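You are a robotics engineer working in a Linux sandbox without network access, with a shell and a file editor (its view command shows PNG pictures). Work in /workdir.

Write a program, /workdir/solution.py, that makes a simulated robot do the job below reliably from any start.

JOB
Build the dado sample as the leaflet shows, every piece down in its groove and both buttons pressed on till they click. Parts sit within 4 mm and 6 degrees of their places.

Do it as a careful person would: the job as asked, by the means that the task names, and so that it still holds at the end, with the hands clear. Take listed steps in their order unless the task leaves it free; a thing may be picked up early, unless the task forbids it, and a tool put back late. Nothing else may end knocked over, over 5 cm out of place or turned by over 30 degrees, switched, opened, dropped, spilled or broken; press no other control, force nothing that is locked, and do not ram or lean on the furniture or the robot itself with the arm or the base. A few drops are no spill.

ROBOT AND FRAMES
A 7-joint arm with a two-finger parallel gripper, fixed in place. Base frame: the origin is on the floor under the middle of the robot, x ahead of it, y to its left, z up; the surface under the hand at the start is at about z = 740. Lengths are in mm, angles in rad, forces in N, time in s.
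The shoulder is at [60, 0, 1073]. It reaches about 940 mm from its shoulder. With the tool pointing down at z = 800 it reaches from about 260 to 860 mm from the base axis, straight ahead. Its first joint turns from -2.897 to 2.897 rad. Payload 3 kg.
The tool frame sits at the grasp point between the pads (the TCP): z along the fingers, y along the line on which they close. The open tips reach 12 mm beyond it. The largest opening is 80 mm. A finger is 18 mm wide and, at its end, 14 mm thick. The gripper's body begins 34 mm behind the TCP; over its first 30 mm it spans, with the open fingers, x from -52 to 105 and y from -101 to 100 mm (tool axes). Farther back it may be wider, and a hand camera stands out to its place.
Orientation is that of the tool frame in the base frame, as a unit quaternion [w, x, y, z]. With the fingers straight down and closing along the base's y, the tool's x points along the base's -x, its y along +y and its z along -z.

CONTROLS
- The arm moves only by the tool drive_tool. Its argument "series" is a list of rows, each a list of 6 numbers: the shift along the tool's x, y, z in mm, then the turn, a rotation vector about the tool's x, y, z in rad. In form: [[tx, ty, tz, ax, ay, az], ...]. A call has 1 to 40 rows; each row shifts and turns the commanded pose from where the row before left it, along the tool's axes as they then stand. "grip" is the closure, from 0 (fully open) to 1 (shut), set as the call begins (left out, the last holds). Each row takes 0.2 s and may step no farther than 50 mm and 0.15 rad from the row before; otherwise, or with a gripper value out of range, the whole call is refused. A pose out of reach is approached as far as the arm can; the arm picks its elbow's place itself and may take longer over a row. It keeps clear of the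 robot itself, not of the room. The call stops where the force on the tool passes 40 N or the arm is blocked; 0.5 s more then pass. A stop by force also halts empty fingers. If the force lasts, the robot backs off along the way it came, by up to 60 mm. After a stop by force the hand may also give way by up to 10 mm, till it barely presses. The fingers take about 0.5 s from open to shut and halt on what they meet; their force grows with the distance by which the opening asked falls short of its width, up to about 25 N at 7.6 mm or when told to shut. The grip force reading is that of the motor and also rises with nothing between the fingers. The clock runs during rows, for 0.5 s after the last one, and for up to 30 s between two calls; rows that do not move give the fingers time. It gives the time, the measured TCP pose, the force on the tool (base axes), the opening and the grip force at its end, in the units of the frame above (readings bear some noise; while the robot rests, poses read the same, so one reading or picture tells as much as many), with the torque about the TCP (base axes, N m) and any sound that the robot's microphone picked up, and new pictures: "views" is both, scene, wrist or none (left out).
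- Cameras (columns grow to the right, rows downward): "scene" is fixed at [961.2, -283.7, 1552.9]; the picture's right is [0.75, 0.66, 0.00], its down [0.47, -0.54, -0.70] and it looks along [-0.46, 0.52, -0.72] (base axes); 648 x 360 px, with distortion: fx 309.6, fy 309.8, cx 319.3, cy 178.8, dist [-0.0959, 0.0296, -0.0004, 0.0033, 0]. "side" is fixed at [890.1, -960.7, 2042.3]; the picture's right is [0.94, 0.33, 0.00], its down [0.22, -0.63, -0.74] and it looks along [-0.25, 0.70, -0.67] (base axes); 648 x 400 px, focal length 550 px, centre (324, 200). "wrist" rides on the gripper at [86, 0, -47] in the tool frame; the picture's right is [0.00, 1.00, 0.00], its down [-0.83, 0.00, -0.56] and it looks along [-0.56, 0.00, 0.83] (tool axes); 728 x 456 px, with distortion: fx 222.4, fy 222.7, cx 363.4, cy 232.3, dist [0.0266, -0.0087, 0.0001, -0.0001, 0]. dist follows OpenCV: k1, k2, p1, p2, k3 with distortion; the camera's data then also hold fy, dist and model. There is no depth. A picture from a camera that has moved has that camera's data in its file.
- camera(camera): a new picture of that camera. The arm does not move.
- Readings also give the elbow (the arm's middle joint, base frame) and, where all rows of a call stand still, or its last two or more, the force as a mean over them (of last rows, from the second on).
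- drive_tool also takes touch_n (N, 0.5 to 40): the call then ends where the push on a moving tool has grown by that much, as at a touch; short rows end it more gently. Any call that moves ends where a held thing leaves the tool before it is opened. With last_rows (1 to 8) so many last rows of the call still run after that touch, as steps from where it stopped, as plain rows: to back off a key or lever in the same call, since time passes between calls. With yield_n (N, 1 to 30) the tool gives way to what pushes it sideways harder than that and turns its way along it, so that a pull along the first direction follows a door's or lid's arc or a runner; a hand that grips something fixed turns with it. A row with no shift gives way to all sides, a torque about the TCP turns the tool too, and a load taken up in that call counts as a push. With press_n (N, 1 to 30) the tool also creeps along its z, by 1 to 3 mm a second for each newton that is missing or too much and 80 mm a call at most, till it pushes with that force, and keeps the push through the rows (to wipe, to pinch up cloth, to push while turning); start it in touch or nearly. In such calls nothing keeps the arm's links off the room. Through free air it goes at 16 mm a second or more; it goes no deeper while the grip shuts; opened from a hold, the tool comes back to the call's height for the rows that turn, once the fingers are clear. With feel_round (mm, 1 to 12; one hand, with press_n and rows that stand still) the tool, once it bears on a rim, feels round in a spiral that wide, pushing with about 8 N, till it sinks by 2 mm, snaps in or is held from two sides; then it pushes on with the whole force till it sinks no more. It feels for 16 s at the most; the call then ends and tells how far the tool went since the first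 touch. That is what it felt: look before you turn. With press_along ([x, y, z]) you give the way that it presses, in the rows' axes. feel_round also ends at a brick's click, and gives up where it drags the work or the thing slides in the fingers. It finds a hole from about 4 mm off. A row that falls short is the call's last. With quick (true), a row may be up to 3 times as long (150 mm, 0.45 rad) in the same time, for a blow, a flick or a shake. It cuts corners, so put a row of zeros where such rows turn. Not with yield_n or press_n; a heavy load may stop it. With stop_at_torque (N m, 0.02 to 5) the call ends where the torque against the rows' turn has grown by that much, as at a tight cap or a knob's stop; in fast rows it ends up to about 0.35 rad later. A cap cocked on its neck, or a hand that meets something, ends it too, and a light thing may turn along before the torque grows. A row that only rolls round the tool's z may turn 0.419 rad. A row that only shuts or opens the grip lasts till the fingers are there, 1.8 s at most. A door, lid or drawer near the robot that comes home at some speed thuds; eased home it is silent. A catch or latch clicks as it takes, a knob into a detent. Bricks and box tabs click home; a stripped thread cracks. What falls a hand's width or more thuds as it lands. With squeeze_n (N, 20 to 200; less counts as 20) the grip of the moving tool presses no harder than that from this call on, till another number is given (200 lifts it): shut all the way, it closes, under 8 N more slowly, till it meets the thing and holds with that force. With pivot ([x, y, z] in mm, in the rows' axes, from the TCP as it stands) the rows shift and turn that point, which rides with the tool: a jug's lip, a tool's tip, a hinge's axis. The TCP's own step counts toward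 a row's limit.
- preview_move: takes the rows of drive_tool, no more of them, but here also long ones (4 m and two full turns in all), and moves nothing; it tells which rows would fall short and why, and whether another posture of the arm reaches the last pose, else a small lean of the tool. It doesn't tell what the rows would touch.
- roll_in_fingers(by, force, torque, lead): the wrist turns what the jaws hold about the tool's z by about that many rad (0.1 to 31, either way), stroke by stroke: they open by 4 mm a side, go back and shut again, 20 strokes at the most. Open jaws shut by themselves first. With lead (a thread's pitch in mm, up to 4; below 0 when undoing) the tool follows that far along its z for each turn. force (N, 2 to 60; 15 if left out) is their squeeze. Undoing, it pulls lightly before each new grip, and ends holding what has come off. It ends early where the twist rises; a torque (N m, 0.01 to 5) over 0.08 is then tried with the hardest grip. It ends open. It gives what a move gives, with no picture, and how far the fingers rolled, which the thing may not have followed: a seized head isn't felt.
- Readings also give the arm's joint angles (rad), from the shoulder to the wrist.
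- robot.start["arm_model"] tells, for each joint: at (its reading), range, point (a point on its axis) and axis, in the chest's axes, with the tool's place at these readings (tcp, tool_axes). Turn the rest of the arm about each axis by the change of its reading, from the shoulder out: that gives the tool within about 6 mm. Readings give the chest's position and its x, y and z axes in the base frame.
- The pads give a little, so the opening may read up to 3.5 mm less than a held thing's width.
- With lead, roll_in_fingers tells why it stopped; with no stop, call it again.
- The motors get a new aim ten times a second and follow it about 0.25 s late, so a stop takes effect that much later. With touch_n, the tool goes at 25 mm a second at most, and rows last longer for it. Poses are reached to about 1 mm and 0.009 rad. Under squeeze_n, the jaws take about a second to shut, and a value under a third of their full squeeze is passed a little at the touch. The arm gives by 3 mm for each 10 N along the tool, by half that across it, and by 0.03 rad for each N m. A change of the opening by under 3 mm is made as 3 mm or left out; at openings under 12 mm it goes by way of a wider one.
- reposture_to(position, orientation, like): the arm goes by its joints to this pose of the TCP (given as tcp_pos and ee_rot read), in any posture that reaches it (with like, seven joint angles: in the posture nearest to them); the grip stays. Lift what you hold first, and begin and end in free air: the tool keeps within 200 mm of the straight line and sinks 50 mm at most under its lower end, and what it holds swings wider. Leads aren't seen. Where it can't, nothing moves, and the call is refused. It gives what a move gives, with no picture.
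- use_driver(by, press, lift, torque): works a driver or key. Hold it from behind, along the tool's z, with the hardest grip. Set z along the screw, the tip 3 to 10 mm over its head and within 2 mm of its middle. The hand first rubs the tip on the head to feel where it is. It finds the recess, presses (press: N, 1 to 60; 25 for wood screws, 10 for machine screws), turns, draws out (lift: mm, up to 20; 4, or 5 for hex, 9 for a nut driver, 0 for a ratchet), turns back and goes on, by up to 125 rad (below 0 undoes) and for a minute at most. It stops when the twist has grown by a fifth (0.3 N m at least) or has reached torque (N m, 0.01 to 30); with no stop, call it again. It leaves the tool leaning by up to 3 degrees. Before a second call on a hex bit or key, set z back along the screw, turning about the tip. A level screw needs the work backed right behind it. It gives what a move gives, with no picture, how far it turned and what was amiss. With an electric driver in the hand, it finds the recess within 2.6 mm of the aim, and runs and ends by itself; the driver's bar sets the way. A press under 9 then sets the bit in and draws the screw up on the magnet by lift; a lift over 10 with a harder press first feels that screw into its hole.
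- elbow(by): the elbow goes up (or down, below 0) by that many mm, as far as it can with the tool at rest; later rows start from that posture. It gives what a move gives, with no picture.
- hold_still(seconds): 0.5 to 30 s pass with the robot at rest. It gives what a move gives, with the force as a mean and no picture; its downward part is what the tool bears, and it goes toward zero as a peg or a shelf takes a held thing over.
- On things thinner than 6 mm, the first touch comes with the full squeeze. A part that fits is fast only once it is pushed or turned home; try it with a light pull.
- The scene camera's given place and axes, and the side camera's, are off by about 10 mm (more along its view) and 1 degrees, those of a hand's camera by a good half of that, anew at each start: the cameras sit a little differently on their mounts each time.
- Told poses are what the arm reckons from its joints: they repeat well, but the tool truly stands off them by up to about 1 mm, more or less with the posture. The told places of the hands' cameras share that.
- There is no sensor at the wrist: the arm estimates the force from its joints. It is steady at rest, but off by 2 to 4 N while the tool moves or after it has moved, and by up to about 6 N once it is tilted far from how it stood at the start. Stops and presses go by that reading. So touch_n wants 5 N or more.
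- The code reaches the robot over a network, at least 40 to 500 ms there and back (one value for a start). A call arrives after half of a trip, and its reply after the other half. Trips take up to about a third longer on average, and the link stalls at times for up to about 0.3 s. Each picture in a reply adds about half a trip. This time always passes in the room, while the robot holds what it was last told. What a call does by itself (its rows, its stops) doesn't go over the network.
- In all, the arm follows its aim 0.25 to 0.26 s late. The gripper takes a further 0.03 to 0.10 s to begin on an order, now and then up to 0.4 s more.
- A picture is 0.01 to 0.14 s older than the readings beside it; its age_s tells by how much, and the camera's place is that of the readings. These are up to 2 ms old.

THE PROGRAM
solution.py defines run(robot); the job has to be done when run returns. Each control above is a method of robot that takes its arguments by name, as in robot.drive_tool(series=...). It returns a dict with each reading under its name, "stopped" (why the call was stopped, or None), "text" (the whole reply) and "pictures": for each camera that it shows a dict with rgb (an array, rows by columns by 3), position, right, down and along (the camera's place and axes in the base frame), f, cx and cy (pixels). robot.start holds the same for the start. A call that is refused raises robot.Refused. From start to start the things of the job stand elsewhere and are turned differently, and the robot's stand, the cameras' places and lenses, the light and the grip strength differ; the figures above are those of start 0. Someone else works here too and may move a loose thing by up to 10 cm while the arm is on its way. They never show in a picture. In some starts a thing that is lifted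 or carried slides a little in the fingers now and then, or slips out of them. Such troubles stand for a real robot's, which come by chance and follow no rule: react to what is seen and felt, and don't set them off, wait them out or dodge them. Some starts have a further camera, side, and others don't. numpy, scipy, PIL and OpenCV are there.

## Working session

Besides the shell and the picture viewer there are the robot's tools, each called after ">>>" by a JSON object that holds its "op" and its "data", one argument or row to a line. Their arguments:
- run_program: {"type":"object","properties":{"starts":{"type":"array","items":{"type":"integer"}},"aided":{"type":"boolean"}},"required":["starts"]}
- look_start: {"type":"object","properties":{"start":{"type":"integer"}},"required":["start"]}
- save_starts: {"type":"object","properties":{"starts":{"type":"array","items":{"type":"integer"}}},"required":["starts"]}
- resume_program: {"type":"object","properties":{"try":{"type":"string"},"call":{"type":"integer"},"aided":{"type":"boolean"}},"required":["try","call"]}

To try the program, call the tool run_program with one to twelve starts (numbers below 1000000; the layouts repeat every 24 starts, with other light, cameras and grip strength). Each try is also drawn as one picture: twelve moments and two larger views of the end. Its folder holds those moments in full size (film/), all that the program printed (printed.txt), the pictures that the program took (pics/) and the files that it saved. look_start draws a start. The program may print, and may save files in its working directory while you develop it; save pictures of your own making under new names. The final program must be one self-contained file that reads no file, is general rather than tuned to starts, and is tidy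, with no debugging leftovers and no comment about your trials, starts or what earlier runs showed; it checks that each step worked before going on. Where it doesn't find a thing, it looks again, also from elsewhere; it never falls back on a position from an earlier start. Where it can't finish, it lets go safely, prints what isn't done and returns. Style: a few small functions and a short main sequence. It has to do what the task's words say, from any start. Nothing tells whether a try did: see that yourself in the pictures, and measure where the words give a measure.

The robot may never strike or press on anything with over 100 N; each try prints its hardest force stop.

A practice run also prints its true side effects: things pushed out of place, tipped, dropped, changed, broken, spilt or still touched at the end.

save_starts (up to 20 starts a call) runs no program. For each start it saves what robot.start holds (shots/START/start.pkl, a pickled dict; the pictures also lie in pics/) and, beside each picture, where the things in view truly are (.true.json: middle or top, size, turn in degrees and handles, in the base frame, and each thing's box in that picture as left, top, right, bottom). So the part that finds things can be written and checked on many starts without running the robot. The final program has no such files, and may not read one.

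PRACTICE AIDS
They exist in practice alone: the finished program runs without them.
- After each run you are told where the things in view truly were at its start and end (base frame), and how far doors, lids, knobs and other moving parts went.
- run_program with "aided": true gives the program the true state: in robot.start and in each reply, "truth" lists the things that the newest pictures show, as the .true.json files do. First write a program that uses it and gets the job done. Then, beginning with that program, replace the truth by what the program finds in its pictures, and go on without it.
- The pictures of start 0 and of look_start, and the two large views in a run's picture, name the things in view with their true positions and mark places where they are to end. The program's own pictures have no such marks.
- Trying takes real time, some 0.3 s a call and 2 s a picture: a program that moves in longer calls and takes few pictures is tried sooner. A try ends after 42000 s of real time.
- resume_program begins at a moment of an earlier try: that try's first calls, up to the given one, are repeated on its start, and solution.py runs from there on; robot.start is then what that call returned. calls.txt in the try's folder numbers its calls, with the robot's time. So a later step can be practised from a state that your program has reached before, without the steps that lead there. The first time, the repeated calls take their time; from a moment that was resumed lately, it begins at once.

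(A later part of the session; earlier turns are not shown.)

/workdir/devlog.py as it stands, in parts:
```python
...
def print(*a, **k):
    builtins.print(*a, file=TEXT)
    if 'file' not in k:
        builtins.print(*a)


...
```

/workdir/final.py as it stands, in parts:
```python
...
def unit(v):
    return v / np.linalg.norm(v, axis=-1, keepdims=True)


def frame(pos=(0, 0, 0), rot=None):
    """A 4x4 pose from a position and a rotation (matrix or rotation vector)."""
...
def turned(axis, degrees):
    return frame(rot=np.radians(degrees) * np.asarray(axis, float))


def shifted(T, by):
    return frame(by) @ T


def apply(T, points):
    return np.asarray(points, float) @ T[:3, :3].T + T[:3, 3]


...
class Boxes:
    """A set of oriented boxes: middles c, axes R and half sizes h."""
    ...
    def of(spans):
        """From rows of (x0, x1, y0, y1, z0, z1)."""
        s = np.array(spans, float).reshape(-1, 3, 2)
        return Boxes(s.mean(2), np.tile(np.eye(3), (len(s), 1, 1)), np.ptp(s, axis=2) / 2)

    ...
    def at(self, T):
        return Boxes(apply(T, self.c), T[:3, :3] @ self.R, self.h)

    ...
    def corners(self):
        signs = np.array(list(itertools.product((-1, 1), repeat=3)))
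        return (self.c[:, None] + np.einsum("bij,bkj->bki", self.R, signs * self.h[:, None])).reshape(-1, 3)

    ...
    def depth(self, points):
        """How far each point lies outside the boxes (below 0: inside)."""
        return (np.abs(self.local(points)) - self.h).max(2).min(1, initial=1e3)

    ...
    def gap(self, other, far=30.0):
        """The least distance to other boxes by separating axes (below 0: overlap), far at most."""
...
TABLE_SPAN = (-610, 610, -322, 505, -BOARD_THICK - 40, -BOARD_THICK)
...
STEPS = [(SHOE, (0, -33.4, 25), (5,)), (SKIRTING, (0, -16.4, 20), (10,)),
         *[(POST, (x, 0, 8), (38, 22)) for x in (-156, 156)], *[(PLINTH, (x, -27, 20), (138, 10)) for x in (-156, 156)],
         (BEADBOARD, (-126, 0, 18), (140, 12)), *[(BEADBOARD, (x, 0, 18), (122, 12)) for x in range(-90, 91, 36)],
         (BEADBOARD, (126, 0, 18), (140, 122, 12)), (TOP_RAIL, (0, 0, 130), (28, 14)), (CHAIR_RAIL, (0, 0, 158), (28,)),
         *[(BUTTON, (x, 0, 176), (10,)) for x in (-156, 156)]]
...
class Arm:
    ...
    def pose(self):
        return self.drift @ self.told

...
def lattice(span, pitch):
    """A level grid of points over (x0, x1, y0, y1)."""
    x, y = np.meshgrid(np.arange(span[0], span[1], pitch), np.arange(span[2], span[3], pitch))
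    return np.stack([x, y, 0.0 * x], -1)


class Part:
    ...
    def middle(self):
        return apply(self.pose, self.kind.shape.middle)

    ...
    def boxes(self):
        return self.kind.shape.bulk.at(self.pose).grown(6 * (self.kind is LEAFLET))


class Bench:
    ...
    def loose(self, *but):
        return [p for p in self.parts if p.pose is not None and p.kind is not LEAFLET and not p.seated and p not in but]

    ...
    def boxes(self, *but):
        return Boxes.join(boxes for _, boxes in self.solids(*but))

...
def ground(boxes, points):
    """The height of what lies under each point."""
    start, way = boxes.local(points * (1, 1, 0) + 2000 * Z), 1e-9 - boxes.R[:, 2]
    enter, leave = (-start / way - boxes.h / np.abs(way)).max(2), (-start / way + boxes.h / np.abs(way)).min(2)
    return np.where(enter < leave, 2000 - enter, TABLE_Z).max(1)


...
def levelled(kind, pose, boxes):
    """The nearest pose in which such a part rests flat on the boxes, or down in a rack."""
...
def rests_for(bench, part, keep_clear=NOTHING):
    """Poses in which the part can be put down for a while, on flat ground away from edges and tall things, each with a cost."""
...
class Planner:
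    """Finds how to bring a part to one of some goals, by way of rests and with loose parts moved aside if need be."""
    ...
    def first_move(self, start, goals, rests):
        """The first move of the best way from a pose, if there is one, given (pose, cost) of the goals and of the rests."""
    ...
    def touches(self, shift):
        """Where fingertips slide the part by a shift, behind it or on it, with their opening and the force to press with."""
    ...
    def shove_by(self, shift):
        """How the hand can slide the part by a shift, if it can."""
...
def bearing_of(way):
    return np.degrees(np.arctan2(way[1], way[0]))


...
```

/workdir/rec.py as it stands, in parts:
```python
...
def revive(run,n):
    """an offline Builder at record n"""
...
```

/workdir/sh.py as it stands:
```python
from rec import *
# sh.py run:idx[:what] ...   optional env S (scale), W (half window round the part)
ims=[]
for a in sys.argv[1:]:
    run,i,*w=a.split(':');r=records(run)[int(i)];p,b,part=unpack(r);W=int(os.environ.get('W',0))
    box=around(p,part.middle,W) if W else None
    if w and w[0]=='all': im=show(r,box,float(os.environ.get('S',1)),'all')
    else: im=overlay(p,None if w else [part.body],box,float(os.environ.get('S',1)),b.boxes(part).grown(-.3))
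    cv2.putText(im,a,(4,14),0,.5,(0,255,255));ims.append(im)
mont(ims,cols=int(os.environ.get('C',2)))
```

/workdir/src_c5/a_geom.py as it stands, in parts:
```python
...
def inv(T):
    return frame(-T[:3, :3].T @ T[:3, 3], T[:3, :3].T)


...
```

View /workdir/v/z.png

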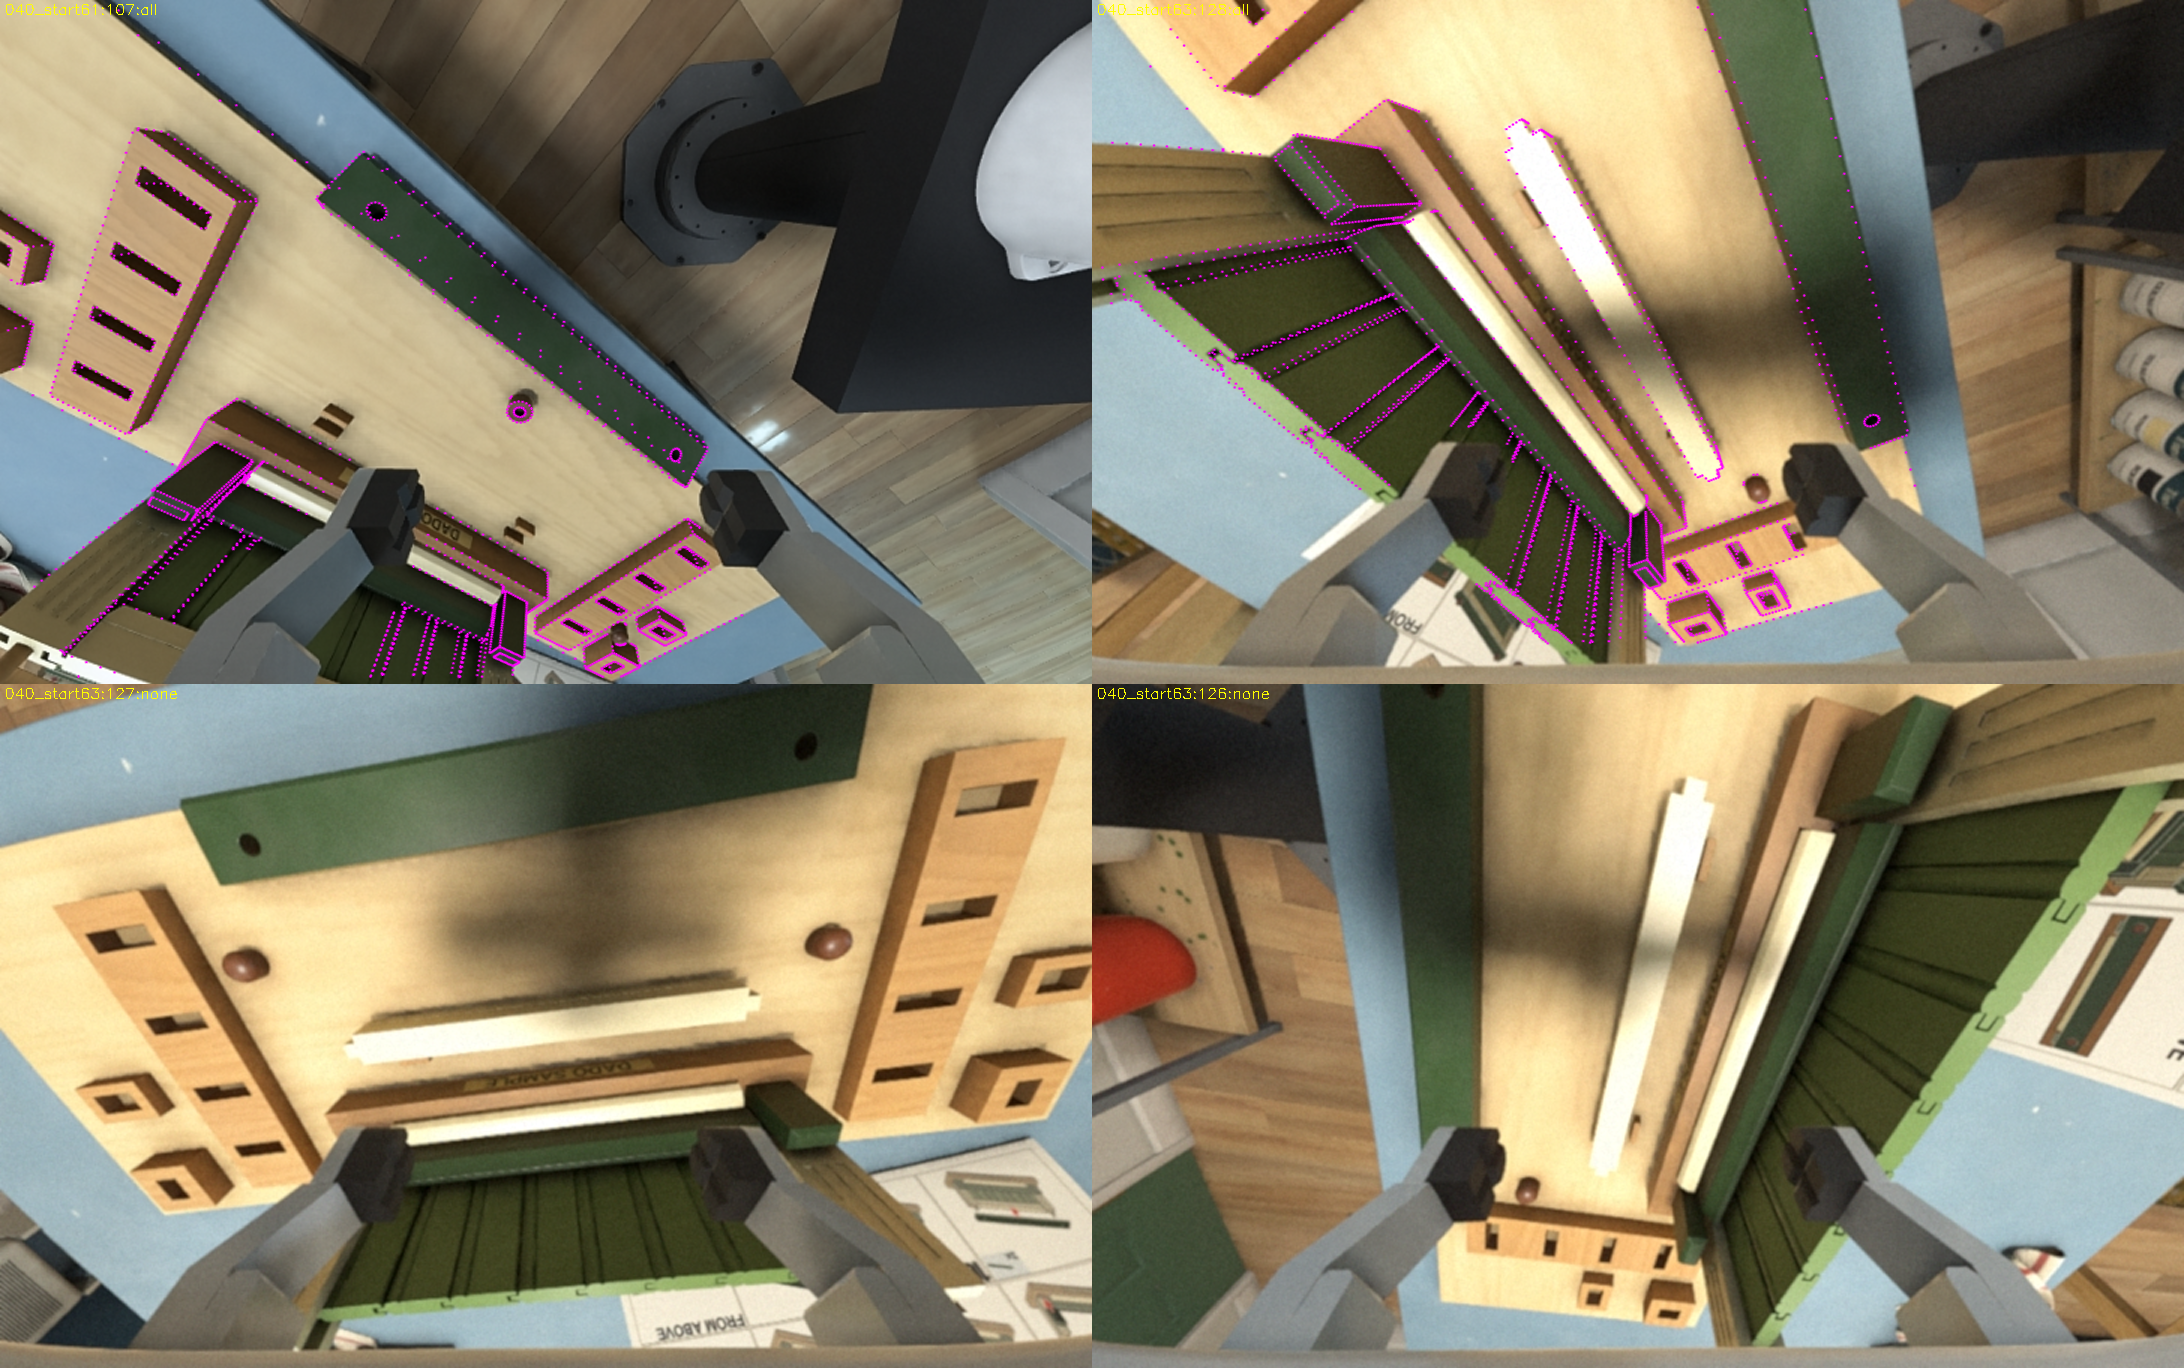

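```bash
cd /workdir; export OMP_NUM_THREADS=1; cat > t85.py <<'E'
from rec import *
def why(run,n):
    B,p,_=revive(run,n);b=B.bench;K=b.kit;J=B.arm.joints
    P=Planner(J,b,p,b.loose(p));others=b.boxes(p)
    print(run,n,apply(inv(K),p.middle).round(1),'gap',p.boxes.gap(others))
    print(np.round(apply(inv(K),p.boxes.corners()),1)[:4].tolist(), np.round(apply(inv(K)@p.pose,p.kind.shape.corners)[:6,1:],1).tolist())
    heading = bearing_of(p.pose[:3, np.abs(p.pose[2, :3]).argmin()])
    rests=rests_for(b,p)
    foot=[s for s in STEPS if s[0] is p.kind][0][1]
    goals=[(b.base@frame(foot)@l,0) for l in p.kind.alike]
    for length,t in itertools.product((10,20,32,50,75),(0,90,180,270)):
        shift=length*turned(Z,heading+t)[:3,0]
        end=levelled(p.kind,shifted(p.pose,shift),others)
        free=min(p.boxes.at(frame(k*shift+3*Z)).gap(others) for k in np.linspace(0,1,12))
        on=Boxes.of([(*TABLE_SPAN[:4],-200,200)]).at(K).depth(p.middle[None]+shift)[0]
        g=p.kind.shape.bulk.at(end).gap(others)
        sh=P.shove_by(shift)
        print(length,(inv(K)[:3,:3]@shift).round(),'free %.1f on %.0f endgap %.1f'%(free,on,g),'touches',len(list(P.touches(shift))),'shove',sh and (sh.opening,sh.press),'move',sh and bool(P.first_move(end,goals,rests)),flush=True)
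why('040_start61',107);why('040_start63',128)
E
python t85.py; grep -n "chair\|shove" runs/038_start37/log.txt runs/038_start25/log.txt runs/040_start49/log.txt | cut -c1-200
```

```text
040_start61 107 [  12.  -277.6    2.8] gap -5.216567052748303
[[-173.0, -292.8, -16.1], [-173.0, -302.0, -0.7], [-173.0, -253.3, 7.4], [-172.9, -262.5, 22.9]] [[-253.3, 7.4], [-283.4, -10.5], [-297.6, -8.2], [-300.1, -3.9], [-298.3, 1.5], [-262.5, 22.9]]
10 [10.  0.  0.] free -2.2 on -44 endgap -10.6 touches 2 shove (0, 7) move False
10 [-0. 10. -0.] free -3.1 on -54 endgap -11.8 touches 1 shove (np.int64(80), 0) move False
10 [-10.  -0.  -0.] free -2.2 on -44 endgap -10.5 touches 2 shove (0, 7) move False
10 [  0. -10.   0.] free -2.2 on -34 endgap -0.6 touches 0 shove None move None
20 [20.  0.  0.] free -2.2 on -44 endgap -10.6 touches 2 shove (0, 7) move False
20 [-0. 20. -0.] free -8.3 on -64 endgap -0.3 touches 1 shove (np.int64(80), 0) move True
20 [-20.  -0.  -0.] free -2.2 on -44 endgap -10.5 touches 2 shove (0, 7) move False
20 [  0. -20.   0.] free -2.2 on -24 endgap 0.2 touches 0 shove None move None
32 [32.  0.  0.] free -2.2 on -44 endgap -10.6 touches 2 shove (0, 7) move False
32 [-0. 32. -0.] free -14.2 on -76 endgap -9.0 touches 1 shove (np.int64(80), 0) move True
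32 [-32.  -0.  -0.] free -2.3 on -44 endgap -10.5 touches 2 shove (0, 7) move False
32 [  0. -32.   0.] free -2.2 on -12 endgap 0.2 touches 0 shove None move None
50 [50.  0.  0.] free -2.2 on -44 endgap -10.6 touches 2 shove (0, 7) move False
50 [-0. 50. -0.] free -21.8 on -94 endgap -17.0 touches 1 shove (np.int64(80), 0) move True
50 [-50.  -0.  -0.] free -2.3 on -44 endgap -10.5 touches 2 shove (0, 7) move False
50 [  0. -50.   0.] free -2.2 on 6 endgap 0.2 touches 0 shove None move None
75 [75.  0.  0.] free -2.2 on -44 endgap -10.6 touches 2 shove (0, 7) move False
75 [-0. 75. -0.] free -20.6 on -119 endgap -16.0 touches 0 shove None move None
75 [-75.  -0.  -0.] free -2.3 on -44 endgap -10.5 touches 2 shove (0, 7) move False
75 [  0. -75.   0.] free -2.2 on 31 endgap 7.5 touches 0 shove None move None
040_start63 128 [   1.1 -102.8   14.1] gap -2.952713796263183
[[-135.6, -112.4, 10.0], [-135.6, -112.4, 28.0], [-135.1, -88.4, 10.0], [-135.1, -88.4, 28.0]] [[-112.4, 28.0], [-88.4, 28.0], [-117.2, 28.2], [-93.2, 28.2], [-112.4, 0.0], [-117.2, 0.2]]
10 [ 0. 10. -0.] free -6.0 on -186 endgap -5.4 touches 1 shove (np.int64(80), 0) move False
10 [-10.   0.  -0.] free 0.0 on -186 endgap -3.1 touches 3 shove (0, 7) move False
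10 [ -0. -10.   0.] free -6.1 on -186 endgap -5.8 touches 1 shove None move None
10 [10. -0.  0.] free 0.0 on -186 endgap -3.1 touches 3 shove (np.int64(0), 0) move False
20 [ 0. 20. -0.] free -5.9 on -186 endgap -3.1 touches 1 shove (np.int64(80), 0) move False
20 [-20.   0.  -0.] free 0.0 on -186 endgap -3.1 touches 3 shove (np.int64(0), 0) move False
20 [ -0. -20.   0.] free -5.5 on -186 endgap -0.1 touches 1 shove None move None
20 [20. -0.  0.] free 0.0 on -186 endgap -3.1 touches 3 shove (np.int64(0), 0) move False
32 [ 1. 32. -0.] free -5.9 on -186 endgap -5.9 touches 1 shove (np.int64(80), 0) move False
32 [-32.   1.  -0.] free 0.0 on -186 endgap -3.1 touches 3 shove (np.int64(0), 0) move False
32 [ -1. -32.   0.] free -5.6 on -186 endgap -0.1 touches 1 shove None move None
32 [32. -1.  0.] free 0.0 on -186 endgap -3.1 touches 3 shove (np.int64(0), 0) move False
50 [ 1. 50. -0.] free -11.2 on -186 endgap -10.0 touches 0 shove None move None
50 [-50.   1.  -0.] free 0.0 on -186 endgap -3.0 touches 3 shove (np.int64(0), 0) move False
50 [ -1. -50.   0.] free -4.9 on -169 endgap -0.1 touches 1 shove None move None
50 [50. -1.  0.] free 0.0 on -186 endgap -3.0 touches 3 shove (np.int64(0), 0) move False
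75 [ 1. 75. -0.] free -11.2 on -186 endgap -10.0 touches 0 shove None move None
75 [-75.   1.  -0.] free 0.0 on -186 endgap -3.0 touches 3 shove (np.int64(0), 0) move False
75 [ -1. -75.   0.] free -5.7 on -144 endgap -0.1 touches 1 shove None move None
75 [75. -1.  0.] free 0.0 on -186 endgap -3.0 touches 3 shove (np.int64(0), 0) move False
runs/038_start37/log.txt:4:  74   49    stock chair 2.7 @(12,-277,3) tilt 33 yaw -0
runs/038_start37/log.txt:188:1615 1158 #94 locate chair 3.2 @(12,-278,2) tilt 30 yaw 0 moved 0.4
runs/038_start37/log.txt:189:1615 1158    plan chair []
runs/038_start37/log.txt:190:Trying again: there is no way to take the chair rail
runs/038_start37/log.txt:193:1638 1188 #99 locate chair 3.1 @(12,-277,2) tilt 31 yaw 0 moved 0.2
runs/038_start37/log.txt:194:1638 1188    plan chair []
runs/038_start37/log.txt:195:1652 1206    shove  0 [-33.9 -34.    0. ] [47.3 -0.7 0.9|5 3 1] None
runs/038_start37/log.txt:196:1669 1225 #102 locate chair 2.5 @(12,-300,-3) tilt 0 yaw 0 moved 17.2
runs/038_start37/log.txt:197:1670 1225    plan chair []
runs/038_start37/log.txt:198:1679 1242    shove  0 [-14.7 -15.    0. ] [20.8 -0.4 -0.8|-3 -2 -0] None
runs/038_start37/log.txt:199:1693 1262 #105 locate chair 2.9 @(12,-311,-3) tilt 0 yaw 1 moved 5.6
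runs/038_start37/log.txt:200:1694 1262    plan chair lean 0/0 gap 4.3/12.0 at [-0. -5. 18.] w46 @(-0,-5,167) tilt 0 yaw -0
runs/038_start37/log.txt:201:1699 1270 #106 hover chair 0.51 0.32 [0.0 0.1 -0.0|0 -0 -1]
runs/038_start37/log.txt:202:1702 1276    down chair [-0.2 0.2 0.3|4 3 4] None 53.5
runs/038_start37/log.txt:203:1703 1277    grip chair [-0.2 0.2 0.2|8 -3 -3] 45.4 33.1
runs/038_start37/log.txt:204:1711 1284 #107 held chair 0.45 [0.0 0.1 0.7|-0 -0 -2] 0.50/0.61/0.45 0.49/0.59/0.44 0.55/0.62/0.47 0.7 [2.9 0.1 0.7|-0 -0 -2] base 0.00 [-0.0 0.0 0.0|-0 0 0] [-0.0 -0.1 -0
runs/038_start37/log.txt:205:1726 1292 #108 held chair 0.46 [0.0 0.0 0.0|-0 1 -0] 0.55/0.62/0.46 0.44/0.36/0.36 0.58/0.65/0.49 0.3 [-8.1 0.0 0.0|-0 2 -0] base 0.00 [-0.0 0.0 0.0|-0 0 0] [-0.2 0.1 -0.1
runs/038_start37/log.txt:206:1726 1292    peck chair 28 [0. 0.] [0.1 0.0 30.1|-1 -2 2] -> [-0.0 -0.2 -0.4|-1 2 2] 0.1 True
runs/038_start37/log.txt:207:1735 1302 #109 after chair 0 0.60 [-0.1 -0.1 -0.2|-10 0 2] 0.60 0.23 0.21 0.15 base 0.38 [-0.2 0.1 0.0|-0 -0 -0]
runs/038_start25/log.txt:4: 101   61    stock chair 3.0 @(-168,-297,-3) tilt 0 yaw -179
runs/038_start25/log.txt:188:1751 1402 #99 locate chair 2.4 @(-168,-297,-3) tilt 0 yaw -179 moved 0.2
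runs/038_start25/log.txt:189:1752 1402    plan chair []
runs/038_start25/log.txt:190:1764 1424    shove  0 [-14.6 -15.1   0. ] [21.1 -0.0 0.2|-3 -0 -2] None
runs/038_start25/log.txt:191:1777 1443 #102 locate chair 3.1 @(-168,-308,-3) tilt 0 yaw -179 moved 5.2
runs/038_start25/log.txt:192:1778 1443    plan chair lean 0/0 gap 2.8/12.0 at [-0. -5. 15.] w46 @(-0,-5,167) tilt 0 yaw -0
runs/038_start25/log.txt:193:1782 1450 #103 hover chair 0.58 0.37 [0.0 -0.0 -0.0|0 -0 0]
runs/038_start25/log.txt:194:1785 1457    down chair [0.1 -0.3 0.6|1 4 3] None 50.6
runs/038_start25/log.txt:195:1786 1458    grip chair [0.3 -0.1 0.6|1 4 3] 45.4 33.0
runs/038_start25/log.txt:196:1800 1471 #104 held chair 0.40 [-0.0 0.1 0.9|-0 2 -0] 0.43/0.58/0.40 0.45/0.59/0.42 0.46/0.61/0.43 1.2 [4.8 0.1 1.1|-0 5 0] base 0.00 [0.0 0.0 -0.0|-0 -0 0] [-0.0 -0.0 -0.
runs/038_start25/log.txt:197:1816 1486 #105 held chair 0.41 [-0.0 0.0 0.1|-0 2 0] 0.43/0.59/0.41 0.42/0.57/0.40 0.46/0.61/0.42 0.4 [-8.5 0.0 0.1|-0 2 0] base 0.00 [0.0 0.0 -0.0|-0 -0 0] [-0.1 0.1 -0.0
runs/038_start25/log.txt:198:1816 1486    peck chair 28 [0. 0.] [-0.3 0.0 30.2|0 1 3] -> [-0.0 0.3 -1.0|0 3 2] -0.4 True
runs/038_start25/log.txt:199:1827 1497 #106 after chair 0 0.57 [-0.1 0.4 -0.0|-12 0 4] 0.57 0.20 0.19 0.18 base 0.42 [-0.2 0.2 -0.0|0 -0 -1]
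runs/040_start49/log.txt:3: 113   60    stock chair 3.0 @(-168,-297,-3) tilt 0 yaw -179
runs/040_start49/log.txt:200:1768 1429 #101 locate chair 2.4 @(-168,-297,-3) tilt 0 yaw -179 moved 0.4
runs/040_start49/log.txt:201:1769 1429    plan chair []
runs/040_start49/log.txt:202:1781 1450    shove  0 [-14.5 -15.2   0. ] [20.7 0.1 0.3|-3 -1 2] None
runs/040_start49/log.txt:203:1794 1468 #104 locate chair 3.1 @(-168,-308,-3) tilt 0 yaw -179 moved 5.7
runs/040_start49/log.txt:204:1794 1468    plan chair lean 0/0 gap 2.9/12.0 at [-0. -5. 15.] w46 @(-0,-5,167) tilt 0 yaw 0
runs/040_start49/log.txt:205:1799 1476 #105 hover chair 0.57 0.41 [0.0 0.1 -0.0|0 0 -0]
runs/040_start49/log.txt:206:1803 1484    down chair [-0.1 -0.4 0.6|-3 -1 -2] None 50.6
runs/040_start49/log.txt:207:1804 1485    grip chair [-0.1 -0.2 0.4|2 -3 -2] 45.3 31.6
runs/040_start49/log.txt:208:1818 1498 #106 held chair 0.44 [0.0 0.1 0.3|-0 0 1] 0.48/0.64/0.44 0.37/0.38/0.35 0.49/0.65/0.45 0.6 [4.6 0.1 0.3|-0 -0 1] base 0.00 [-0.0 0.0 0.0|0 0 0] [-0.1 0.1 0.1|0 -
runs/040_start49/log.txt:209:1830 1508 #107 held chair 0.44 [0.0 -0.0 -0.0|0 -1 0] 0.49/0.63/0.44 0.23/0.18/0.20 0.51/0.66/0.45 0.7 [1.4 -0.0 -0.0|0 -2 -0] base 0.00 [-0.0 0.0 0.0|0 0 0] [-0.0 0.0 0.1
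runs/040_start49/log.txt:210:1830 1508    peck chair 28 [0. 0.] [-0.2 -0.0 30.3|-5 3 -0] -> [-0.1 0.2 -0.1|-2 0 3] 0.1 True
runs/040_start49/log.txt:211:1842 1520 #108 after chair 0 0.63 [0.2 0.6 -0.1|-14 -2 -1] 0.63 0.22 0.18 0.12 base 0.39 [-0.0 0.2 0.0|-0 0 0]
```

```bash
cd /workdir; export OMP_NUM_THREADS=1; cat > t86.py <<'E'
from rec import *
B,p,_=revive('040_start61',107);b=B.bench;K=b.kit
print([(q.kind.name[:4],*apply(inv(K),q.middle).round().astype(int).tolist()) for q in b.loose()])
shift=-20*p.pose[:3,1];shift[2]=0
others=b.boxes(p);way=unit(shift);across=np.cross(way,Z);corners=p.boxes.corners()
half=np.ptp(corners@way)/2;behind=p.middle*(1,1,0)-(half+18)*way
swept = lattice((-15, 55, -55, 56), 3).reshape(-1, 3) @ (way, across, Z)
print(apply(inv(K),behind),ground(others,behind+swept).max()-752,corners[:,2].max()-752,np.abs(across@p.pose[:3,:3]), 'robot',apply(inv(K),B.arm.joints.points[1]))
E
python t86.py; grep -n "butto" runs/040_start59/log.txt | cut -c1-170 | head -90
```

```text
[('chai', 12, -278, 3), ('butt', -4, -221, 10), ('butt', -332, -33, 9)]
[  13.21 -234.9  -751.5 ] 17.925445307959308 22.640631247721444 [1.   0.   0.01] robot [-158.08 -627.53  321.31]
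11: 386   55    stock butto 2.8 @(-282,-295,-3) tilt 180 yaw 29
12: 390   55    stock butto 2.3 @(308,92,-3) tilt 0 yaw 71
22: 524  178 #17 locate butto 2.9 @(309,92,-3) tilt 0 yaw 69 moved 0.3
23: 526  178    plan butto lean 27/27 gap 2.6/4.4 at [ 0. -2. 19.] w22 @(-412,-116,9) tilt 0 yaw 90 BLOCKED by bead,bead
30: 578  214    plan butto lean 27/27 gap 2.6/4.4 at [ 0. -2. 19.] w22 @(-412,-116,9) tilt 0 yaw 90 BLOCKED by bead
37: 642  256    plan butto lean 27/27 gap 2.6/4.4 at [ 0. -2. 19.] w22 @(-412,-116,9) tilt 0 yaw 90
38: 649  264 #22 hover butto 0.46 0.19 [0.1 -0.1 -0.0|0 0 -49]
39: 651  270    down butto [-0.3 -0.0 -0.4|4 3 1] None 26.6
40: 652  271    grip butto [-0.2 -0.3 -0.6|-2 -1 -1] 20.9 35.8
41: 673  283 #23 held butto 0.03 [-0.2 -0.0 -0.3|0 -0 0] 0.12/0.07/0.03 0.16/0.09/0.05 0.24/0.21/0.09 2.0 [6.3 -0.0 -5.0|0 162 -0] base 0.00 [-0.0 0.0 0.0|0 -0 -0] [0.3 0
42: 678  288    floor butto [-0.1 0.3 0.6|-2 4 1] True
253:2237 1600 #134 locate butto 3.4 @(-413,-116,9) tilt 0 yaw 96 moved 1.3
254:2237 1600    plan butto lean 0/-0 gap 5.0/5.0 at [ 0. -0. 17.] w22 @(-156,0,185) tilt 0 yaw 60
255:2241 1606 #135 hover butto 0.38 0.19 [-0.1 0.2 0.0|0 0 6]
256:2245 1613    down butto [0.3 -0.3 -0.5|5 6 -2] None 34.2
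257:2246 1614    grip butto [0.3 -0.2 -0.5|5 6 -2] 20.9 36.1
258:2255 1621 #136 held butto 0.28 [-0.4 -0.0 -0.3|-0 -0 0] 0.41/0.59/0.28 0.13/0.11/0.06 0.39/0.53/0.24 4.0 [-1.3 -0.0 -0.5|0 100 0] base 0.26 [-0.5 -0.1 -0.0|0 -0 3] [-
259:2271 1629    peck butto 10 [0. 0.] [-0.1 -0.1 12.6|-6 -2 1] -> [0.4 0.2 2.1|-5 -7 1] 2.2 True
262:2309 1674 #139 locate butto 3.9 @(-282,-295,-3) tilt 180 yaw 30 moved 0.1
263:2312 1674    plan butto lean -20/43 gap 3.1/2.0 at [ 0. -4.  0.] w22 @(-265,-140,27) tilt 117 yaw -90
264:2318 1687 #140 hover butto 0.36 0.03 [0.0 0.0 -0.0|-0 -0 -32]
265:2335 1710 #143 locate butto 2.7 @(-311,-300,-1) tilt 90 yaw -29 moved 29.5
266:2336 1710    plan butto lean 0/0 gap 5.3/2.8 at [ 0. -6. 12.] w22 @(-265,-200,27) tilt 90 yaw 90
267:2342 1724 #144 hover butto 0.29 0.15 [-0.1 -0.0 -0.0|-0 17 0]
268:2348 1737    down butto [-0.5 0.3 0.6|-3 3 -5] None 29.6
269:2349 1738    grip butto [-0.4 0.2 0.5|-3 3 -5] 20.9 36.1
270:2354 1742 #145 held butto 0.15 [0.1 -0.0 0.1|0 0 0] 0.26/0.31/0.15 0.26/0.25/0.09 0.51/0.70/0.33 1.3 [-1.7 -0.0 0.4|0 132 0] base 0.21 [0.0 -0.0 0.0|-0 0 0] [-0.5 -0.
271:2359 1747    floor butto [-0.0 -1.2 0.3|-1 -2 4] True
272:2373 1765 #148 locate butto 2.3 @(-263,-202,25) tilt 71 yaw -151 moved 4.4
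273:2375 1765    plan butto lean -16/28 gap 2.5/5.0 at [ 0. -8. 13.] w22 @(-4,-156,13) tilt 27 yaw -120
274:2381 1776 #149 hover butto 0.22 0.08 [0.2 0.0 0.1|-34 -31 -4]
275:2384 1783    down butto [-0.1 0.2 0.8|5 1 -0] None 29.6
276:2384 1784    grip butto [-0.1 0.2 0.8|5 1 -0] 17.9 35.8
277:2397 1792 #150 held butto 0.01 [-0.1 -0.0 -0.2|0 -0 -0] 0.02/0.04/0.01 0.03/0.12/0.04 0.23/0.19/0.12 12.0 [15.2 -0.1 -3.0|0 209 -0] base 0.05 [0.0 -0.0 0.0|0 -0 -0] [
278:2403 1798    floor butto [-0.1 0.4 -1.5|2 -3 2] True
279:2425 1822 #153 locate butto 2.5 @(109,-100,50) tilt 43 yaw 100 moved 132.4
280:2439 1841 #156 locate butto 3.1 @(-5,-154,11) tilt 90 yaw -29 moved 132.1
281:2457 1864 #159 locate butto 2.1 @(72,-88,55) tilt 150 yaw 88 moved 110.3
282:2470 1884 #162 locate butto 2.4 @(-5,-154,11) tilt 90 yaw -29 moved 110.4
283:Trying again: a button isn't to be found
286:2492 1918 #165 locate butto 2.6 @(38,-123,75) tilt 149 yaw -169 moved 83.2
287:2506 1938 #168 locate butto 2.3 @(-5,-153,9) tilt 0 yaw -95 moved 84.6
288:2525 1962 #171 locate butto 2.0 @(154,-64,18) tilt 44 yaw 148 moved 181.9
289:2541 1984 #174 locate butto 2.4 @(-8,-154,9) tilt 0 yaw 102 moved 185.1
290:Trying again: a button isn't to be found
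293:2565 2022 #177 locate butto 2.5 @(35,-115,70) tilt 149 yaw -59 moved 84.0
294:2584 2043 #180 locate butto 2.2 @(-5,-154,11) tilt 90 yaw -29 moved 80.7
295:2602 2070 #183 locate butto 1.9 @(73,-51,34) tilt 130 yaw 176 moved 131.1
296:2616 2089 #186 locate butto 2.4 @(-5,-154,11) tilt 90 yaw -28 moved 131.5
297:Trying again: a button isn't to be found
300:2667 2178 #189 locate butto 2.2 @(14,-58,36) tilt 149 yaw 172 moved 100.9
301:2681 2193 #192 locate butto 2.1 @(-155,-60,14) tilt 44 yaw -10 moved 170.4
302:2698 2220 #195 locate butto 2.6 @(-13,-153,11) tilt 90 yaw -29 moved 169.7
303:2710 2239 #198 locate butto 2.8 @(68,-64,40) tilt 149 yaw -50 moved 123.1
304:Trying again: a button isn't to be found
307:2732 2274 #201 locate butto 2.7 @(-5,-153,11) tilt 90 yaw -29 moved 119.1
308:2747 2299 #204 locate butto 2.8 @(-5,-155,10) tilt 90 yaw -50 moved 1.5
309:2748 2299    plan butto lean -20/43 gap 4.5/5.2 at [ 0. -9. 13.] w22 @(-4,-156,13) tilt 27 yaw -60
310:2755 2311 #205 hover butto 0.31 0.23 [-0.2 0.2 -0.0|3 -2 -30]
311:2757 2317    down butto [-0.4 0.4 -0.6|-1 2 0] None 29.6
312:2759 2318    grip butto [-0.6 0.1 -0.6|2 2 8] 20.9 35.9
314:2788 2347 #208 locate butto 3.3 @(-46,-183,9) tilt 180 yaw -7 moved 49.7
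315:2800 2366 #211 locate butto 3.3 @(-46,-183,9) tilt 180 yaw -5 moved 0.3
318:2821 2394 #214 locate butto 3.3 @(-46,-183,9) tilt 180 yaw -5 moved 0.3
319:2825 2394    plan butto lean 27/-36 gap 2.2/2.1 at [ 0. -4.  0.] w22 @(265,-140,27) tilt 117 yaw 90
320:2831 2405 #215 hover butto 0.36 0.18 [-0.0 0.0 -0.0|-0 0 6]
321:2835 2413    down butto [0.4 -0.3 -0.2|4 2 5] None 26.6
322:2835 2414    grip butto [0.5 -0.3 -0.2|4 2 5] 20.9 36.0
323:2852 2427 #216 held butto 0.19 [-0.0 0.0 -0.8|-0 -1 0] 0.36/0.35/0.19 0.11/0.15/0.11 0.41/0.41/0.22 8.3 [-1.1 0.0 -0.4|-0 -40 0] base 0.22 [0.0 0.0 -0.0|-0 0 0] [0.0 
324:2860 2434    floor butto [-0.5 0.6 0.2|-0 1 -2] True
325:2883 2459 #219 locate butto 2.0 @(156,-109,74) tilt 51 yaw -81 moved 123.0
326:2904 2483 #222 locate butto 1.8 @(-4,-52,41) tilt 113 yaw 111 moved 173.5
327:2923 2510 #225 locate butto 0.9 @(-24,-83,54) tilt 68 yaw -164 moved 39.1
328:2963 2556    sought butto 1.9 @(363,253,154) tilt 132 yaw 151
329:2982 2587 #228 locate butto 1.9 @(273,260,142) tilt 140 yaw 120 moved 91.9
330:Trying again: a button isn't to be found
331:3019 2662 #231 locate butto 2.2 @(316,292,78) tilt 42 yaw 174 moved 83.4
332:3030 2676 #234 locate butto 2.5 @(264,214,143) tilt 134 yaw 24 moved 113.4
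333:3042 2693 #237 locate butto 2.6 @(257,247,138) tilt 38 yaw -156 moved 33.7
336:3062 2720 #240 locate butto 1.9 @(259,289,113) tilt 39 yaw -145 moved 49.6
337:3077 2740 #243 locate butto 2.0 @(280,276,117) tilt 137 yaw -41 moved 25.3
338:3078 2740    plan butto []
339:Trying again: there is no way to take the button
342:3101 2773 #246 locate butto 2.0 @(248,221,155) tilt 130 yaw -18 moved 74.2
343:3114 2792 #249 locate butto 2.4 @(260,236,143) tilt 142 yaw -35 moved 22.7
344:3115 2792    plan butto []
345:Trying again: there is no way to take the button
348:3134 2825 #252 locate butto 2.6 @(259,290,113) tilt 36 yaw -20 moved 61.6
349:3148 2842 #255 locate butto 1.8 @(270,266,126) tilt 141 yaw 146 moved 29.1
350:3148 2842    plan butto []
```

```bash
cd /workdir; export OMP_NUM_THREADS=1; S=1 C=3 python sh.py 040_start59:151 040_start59:152 040_start59:153 040_start59:157 040_start59:158 040_start59:159 040_start59:217 040_start59:218 040_start59:219 040_start59:235 040_start59:236 040_start59:237
```

```text
(no output)
```

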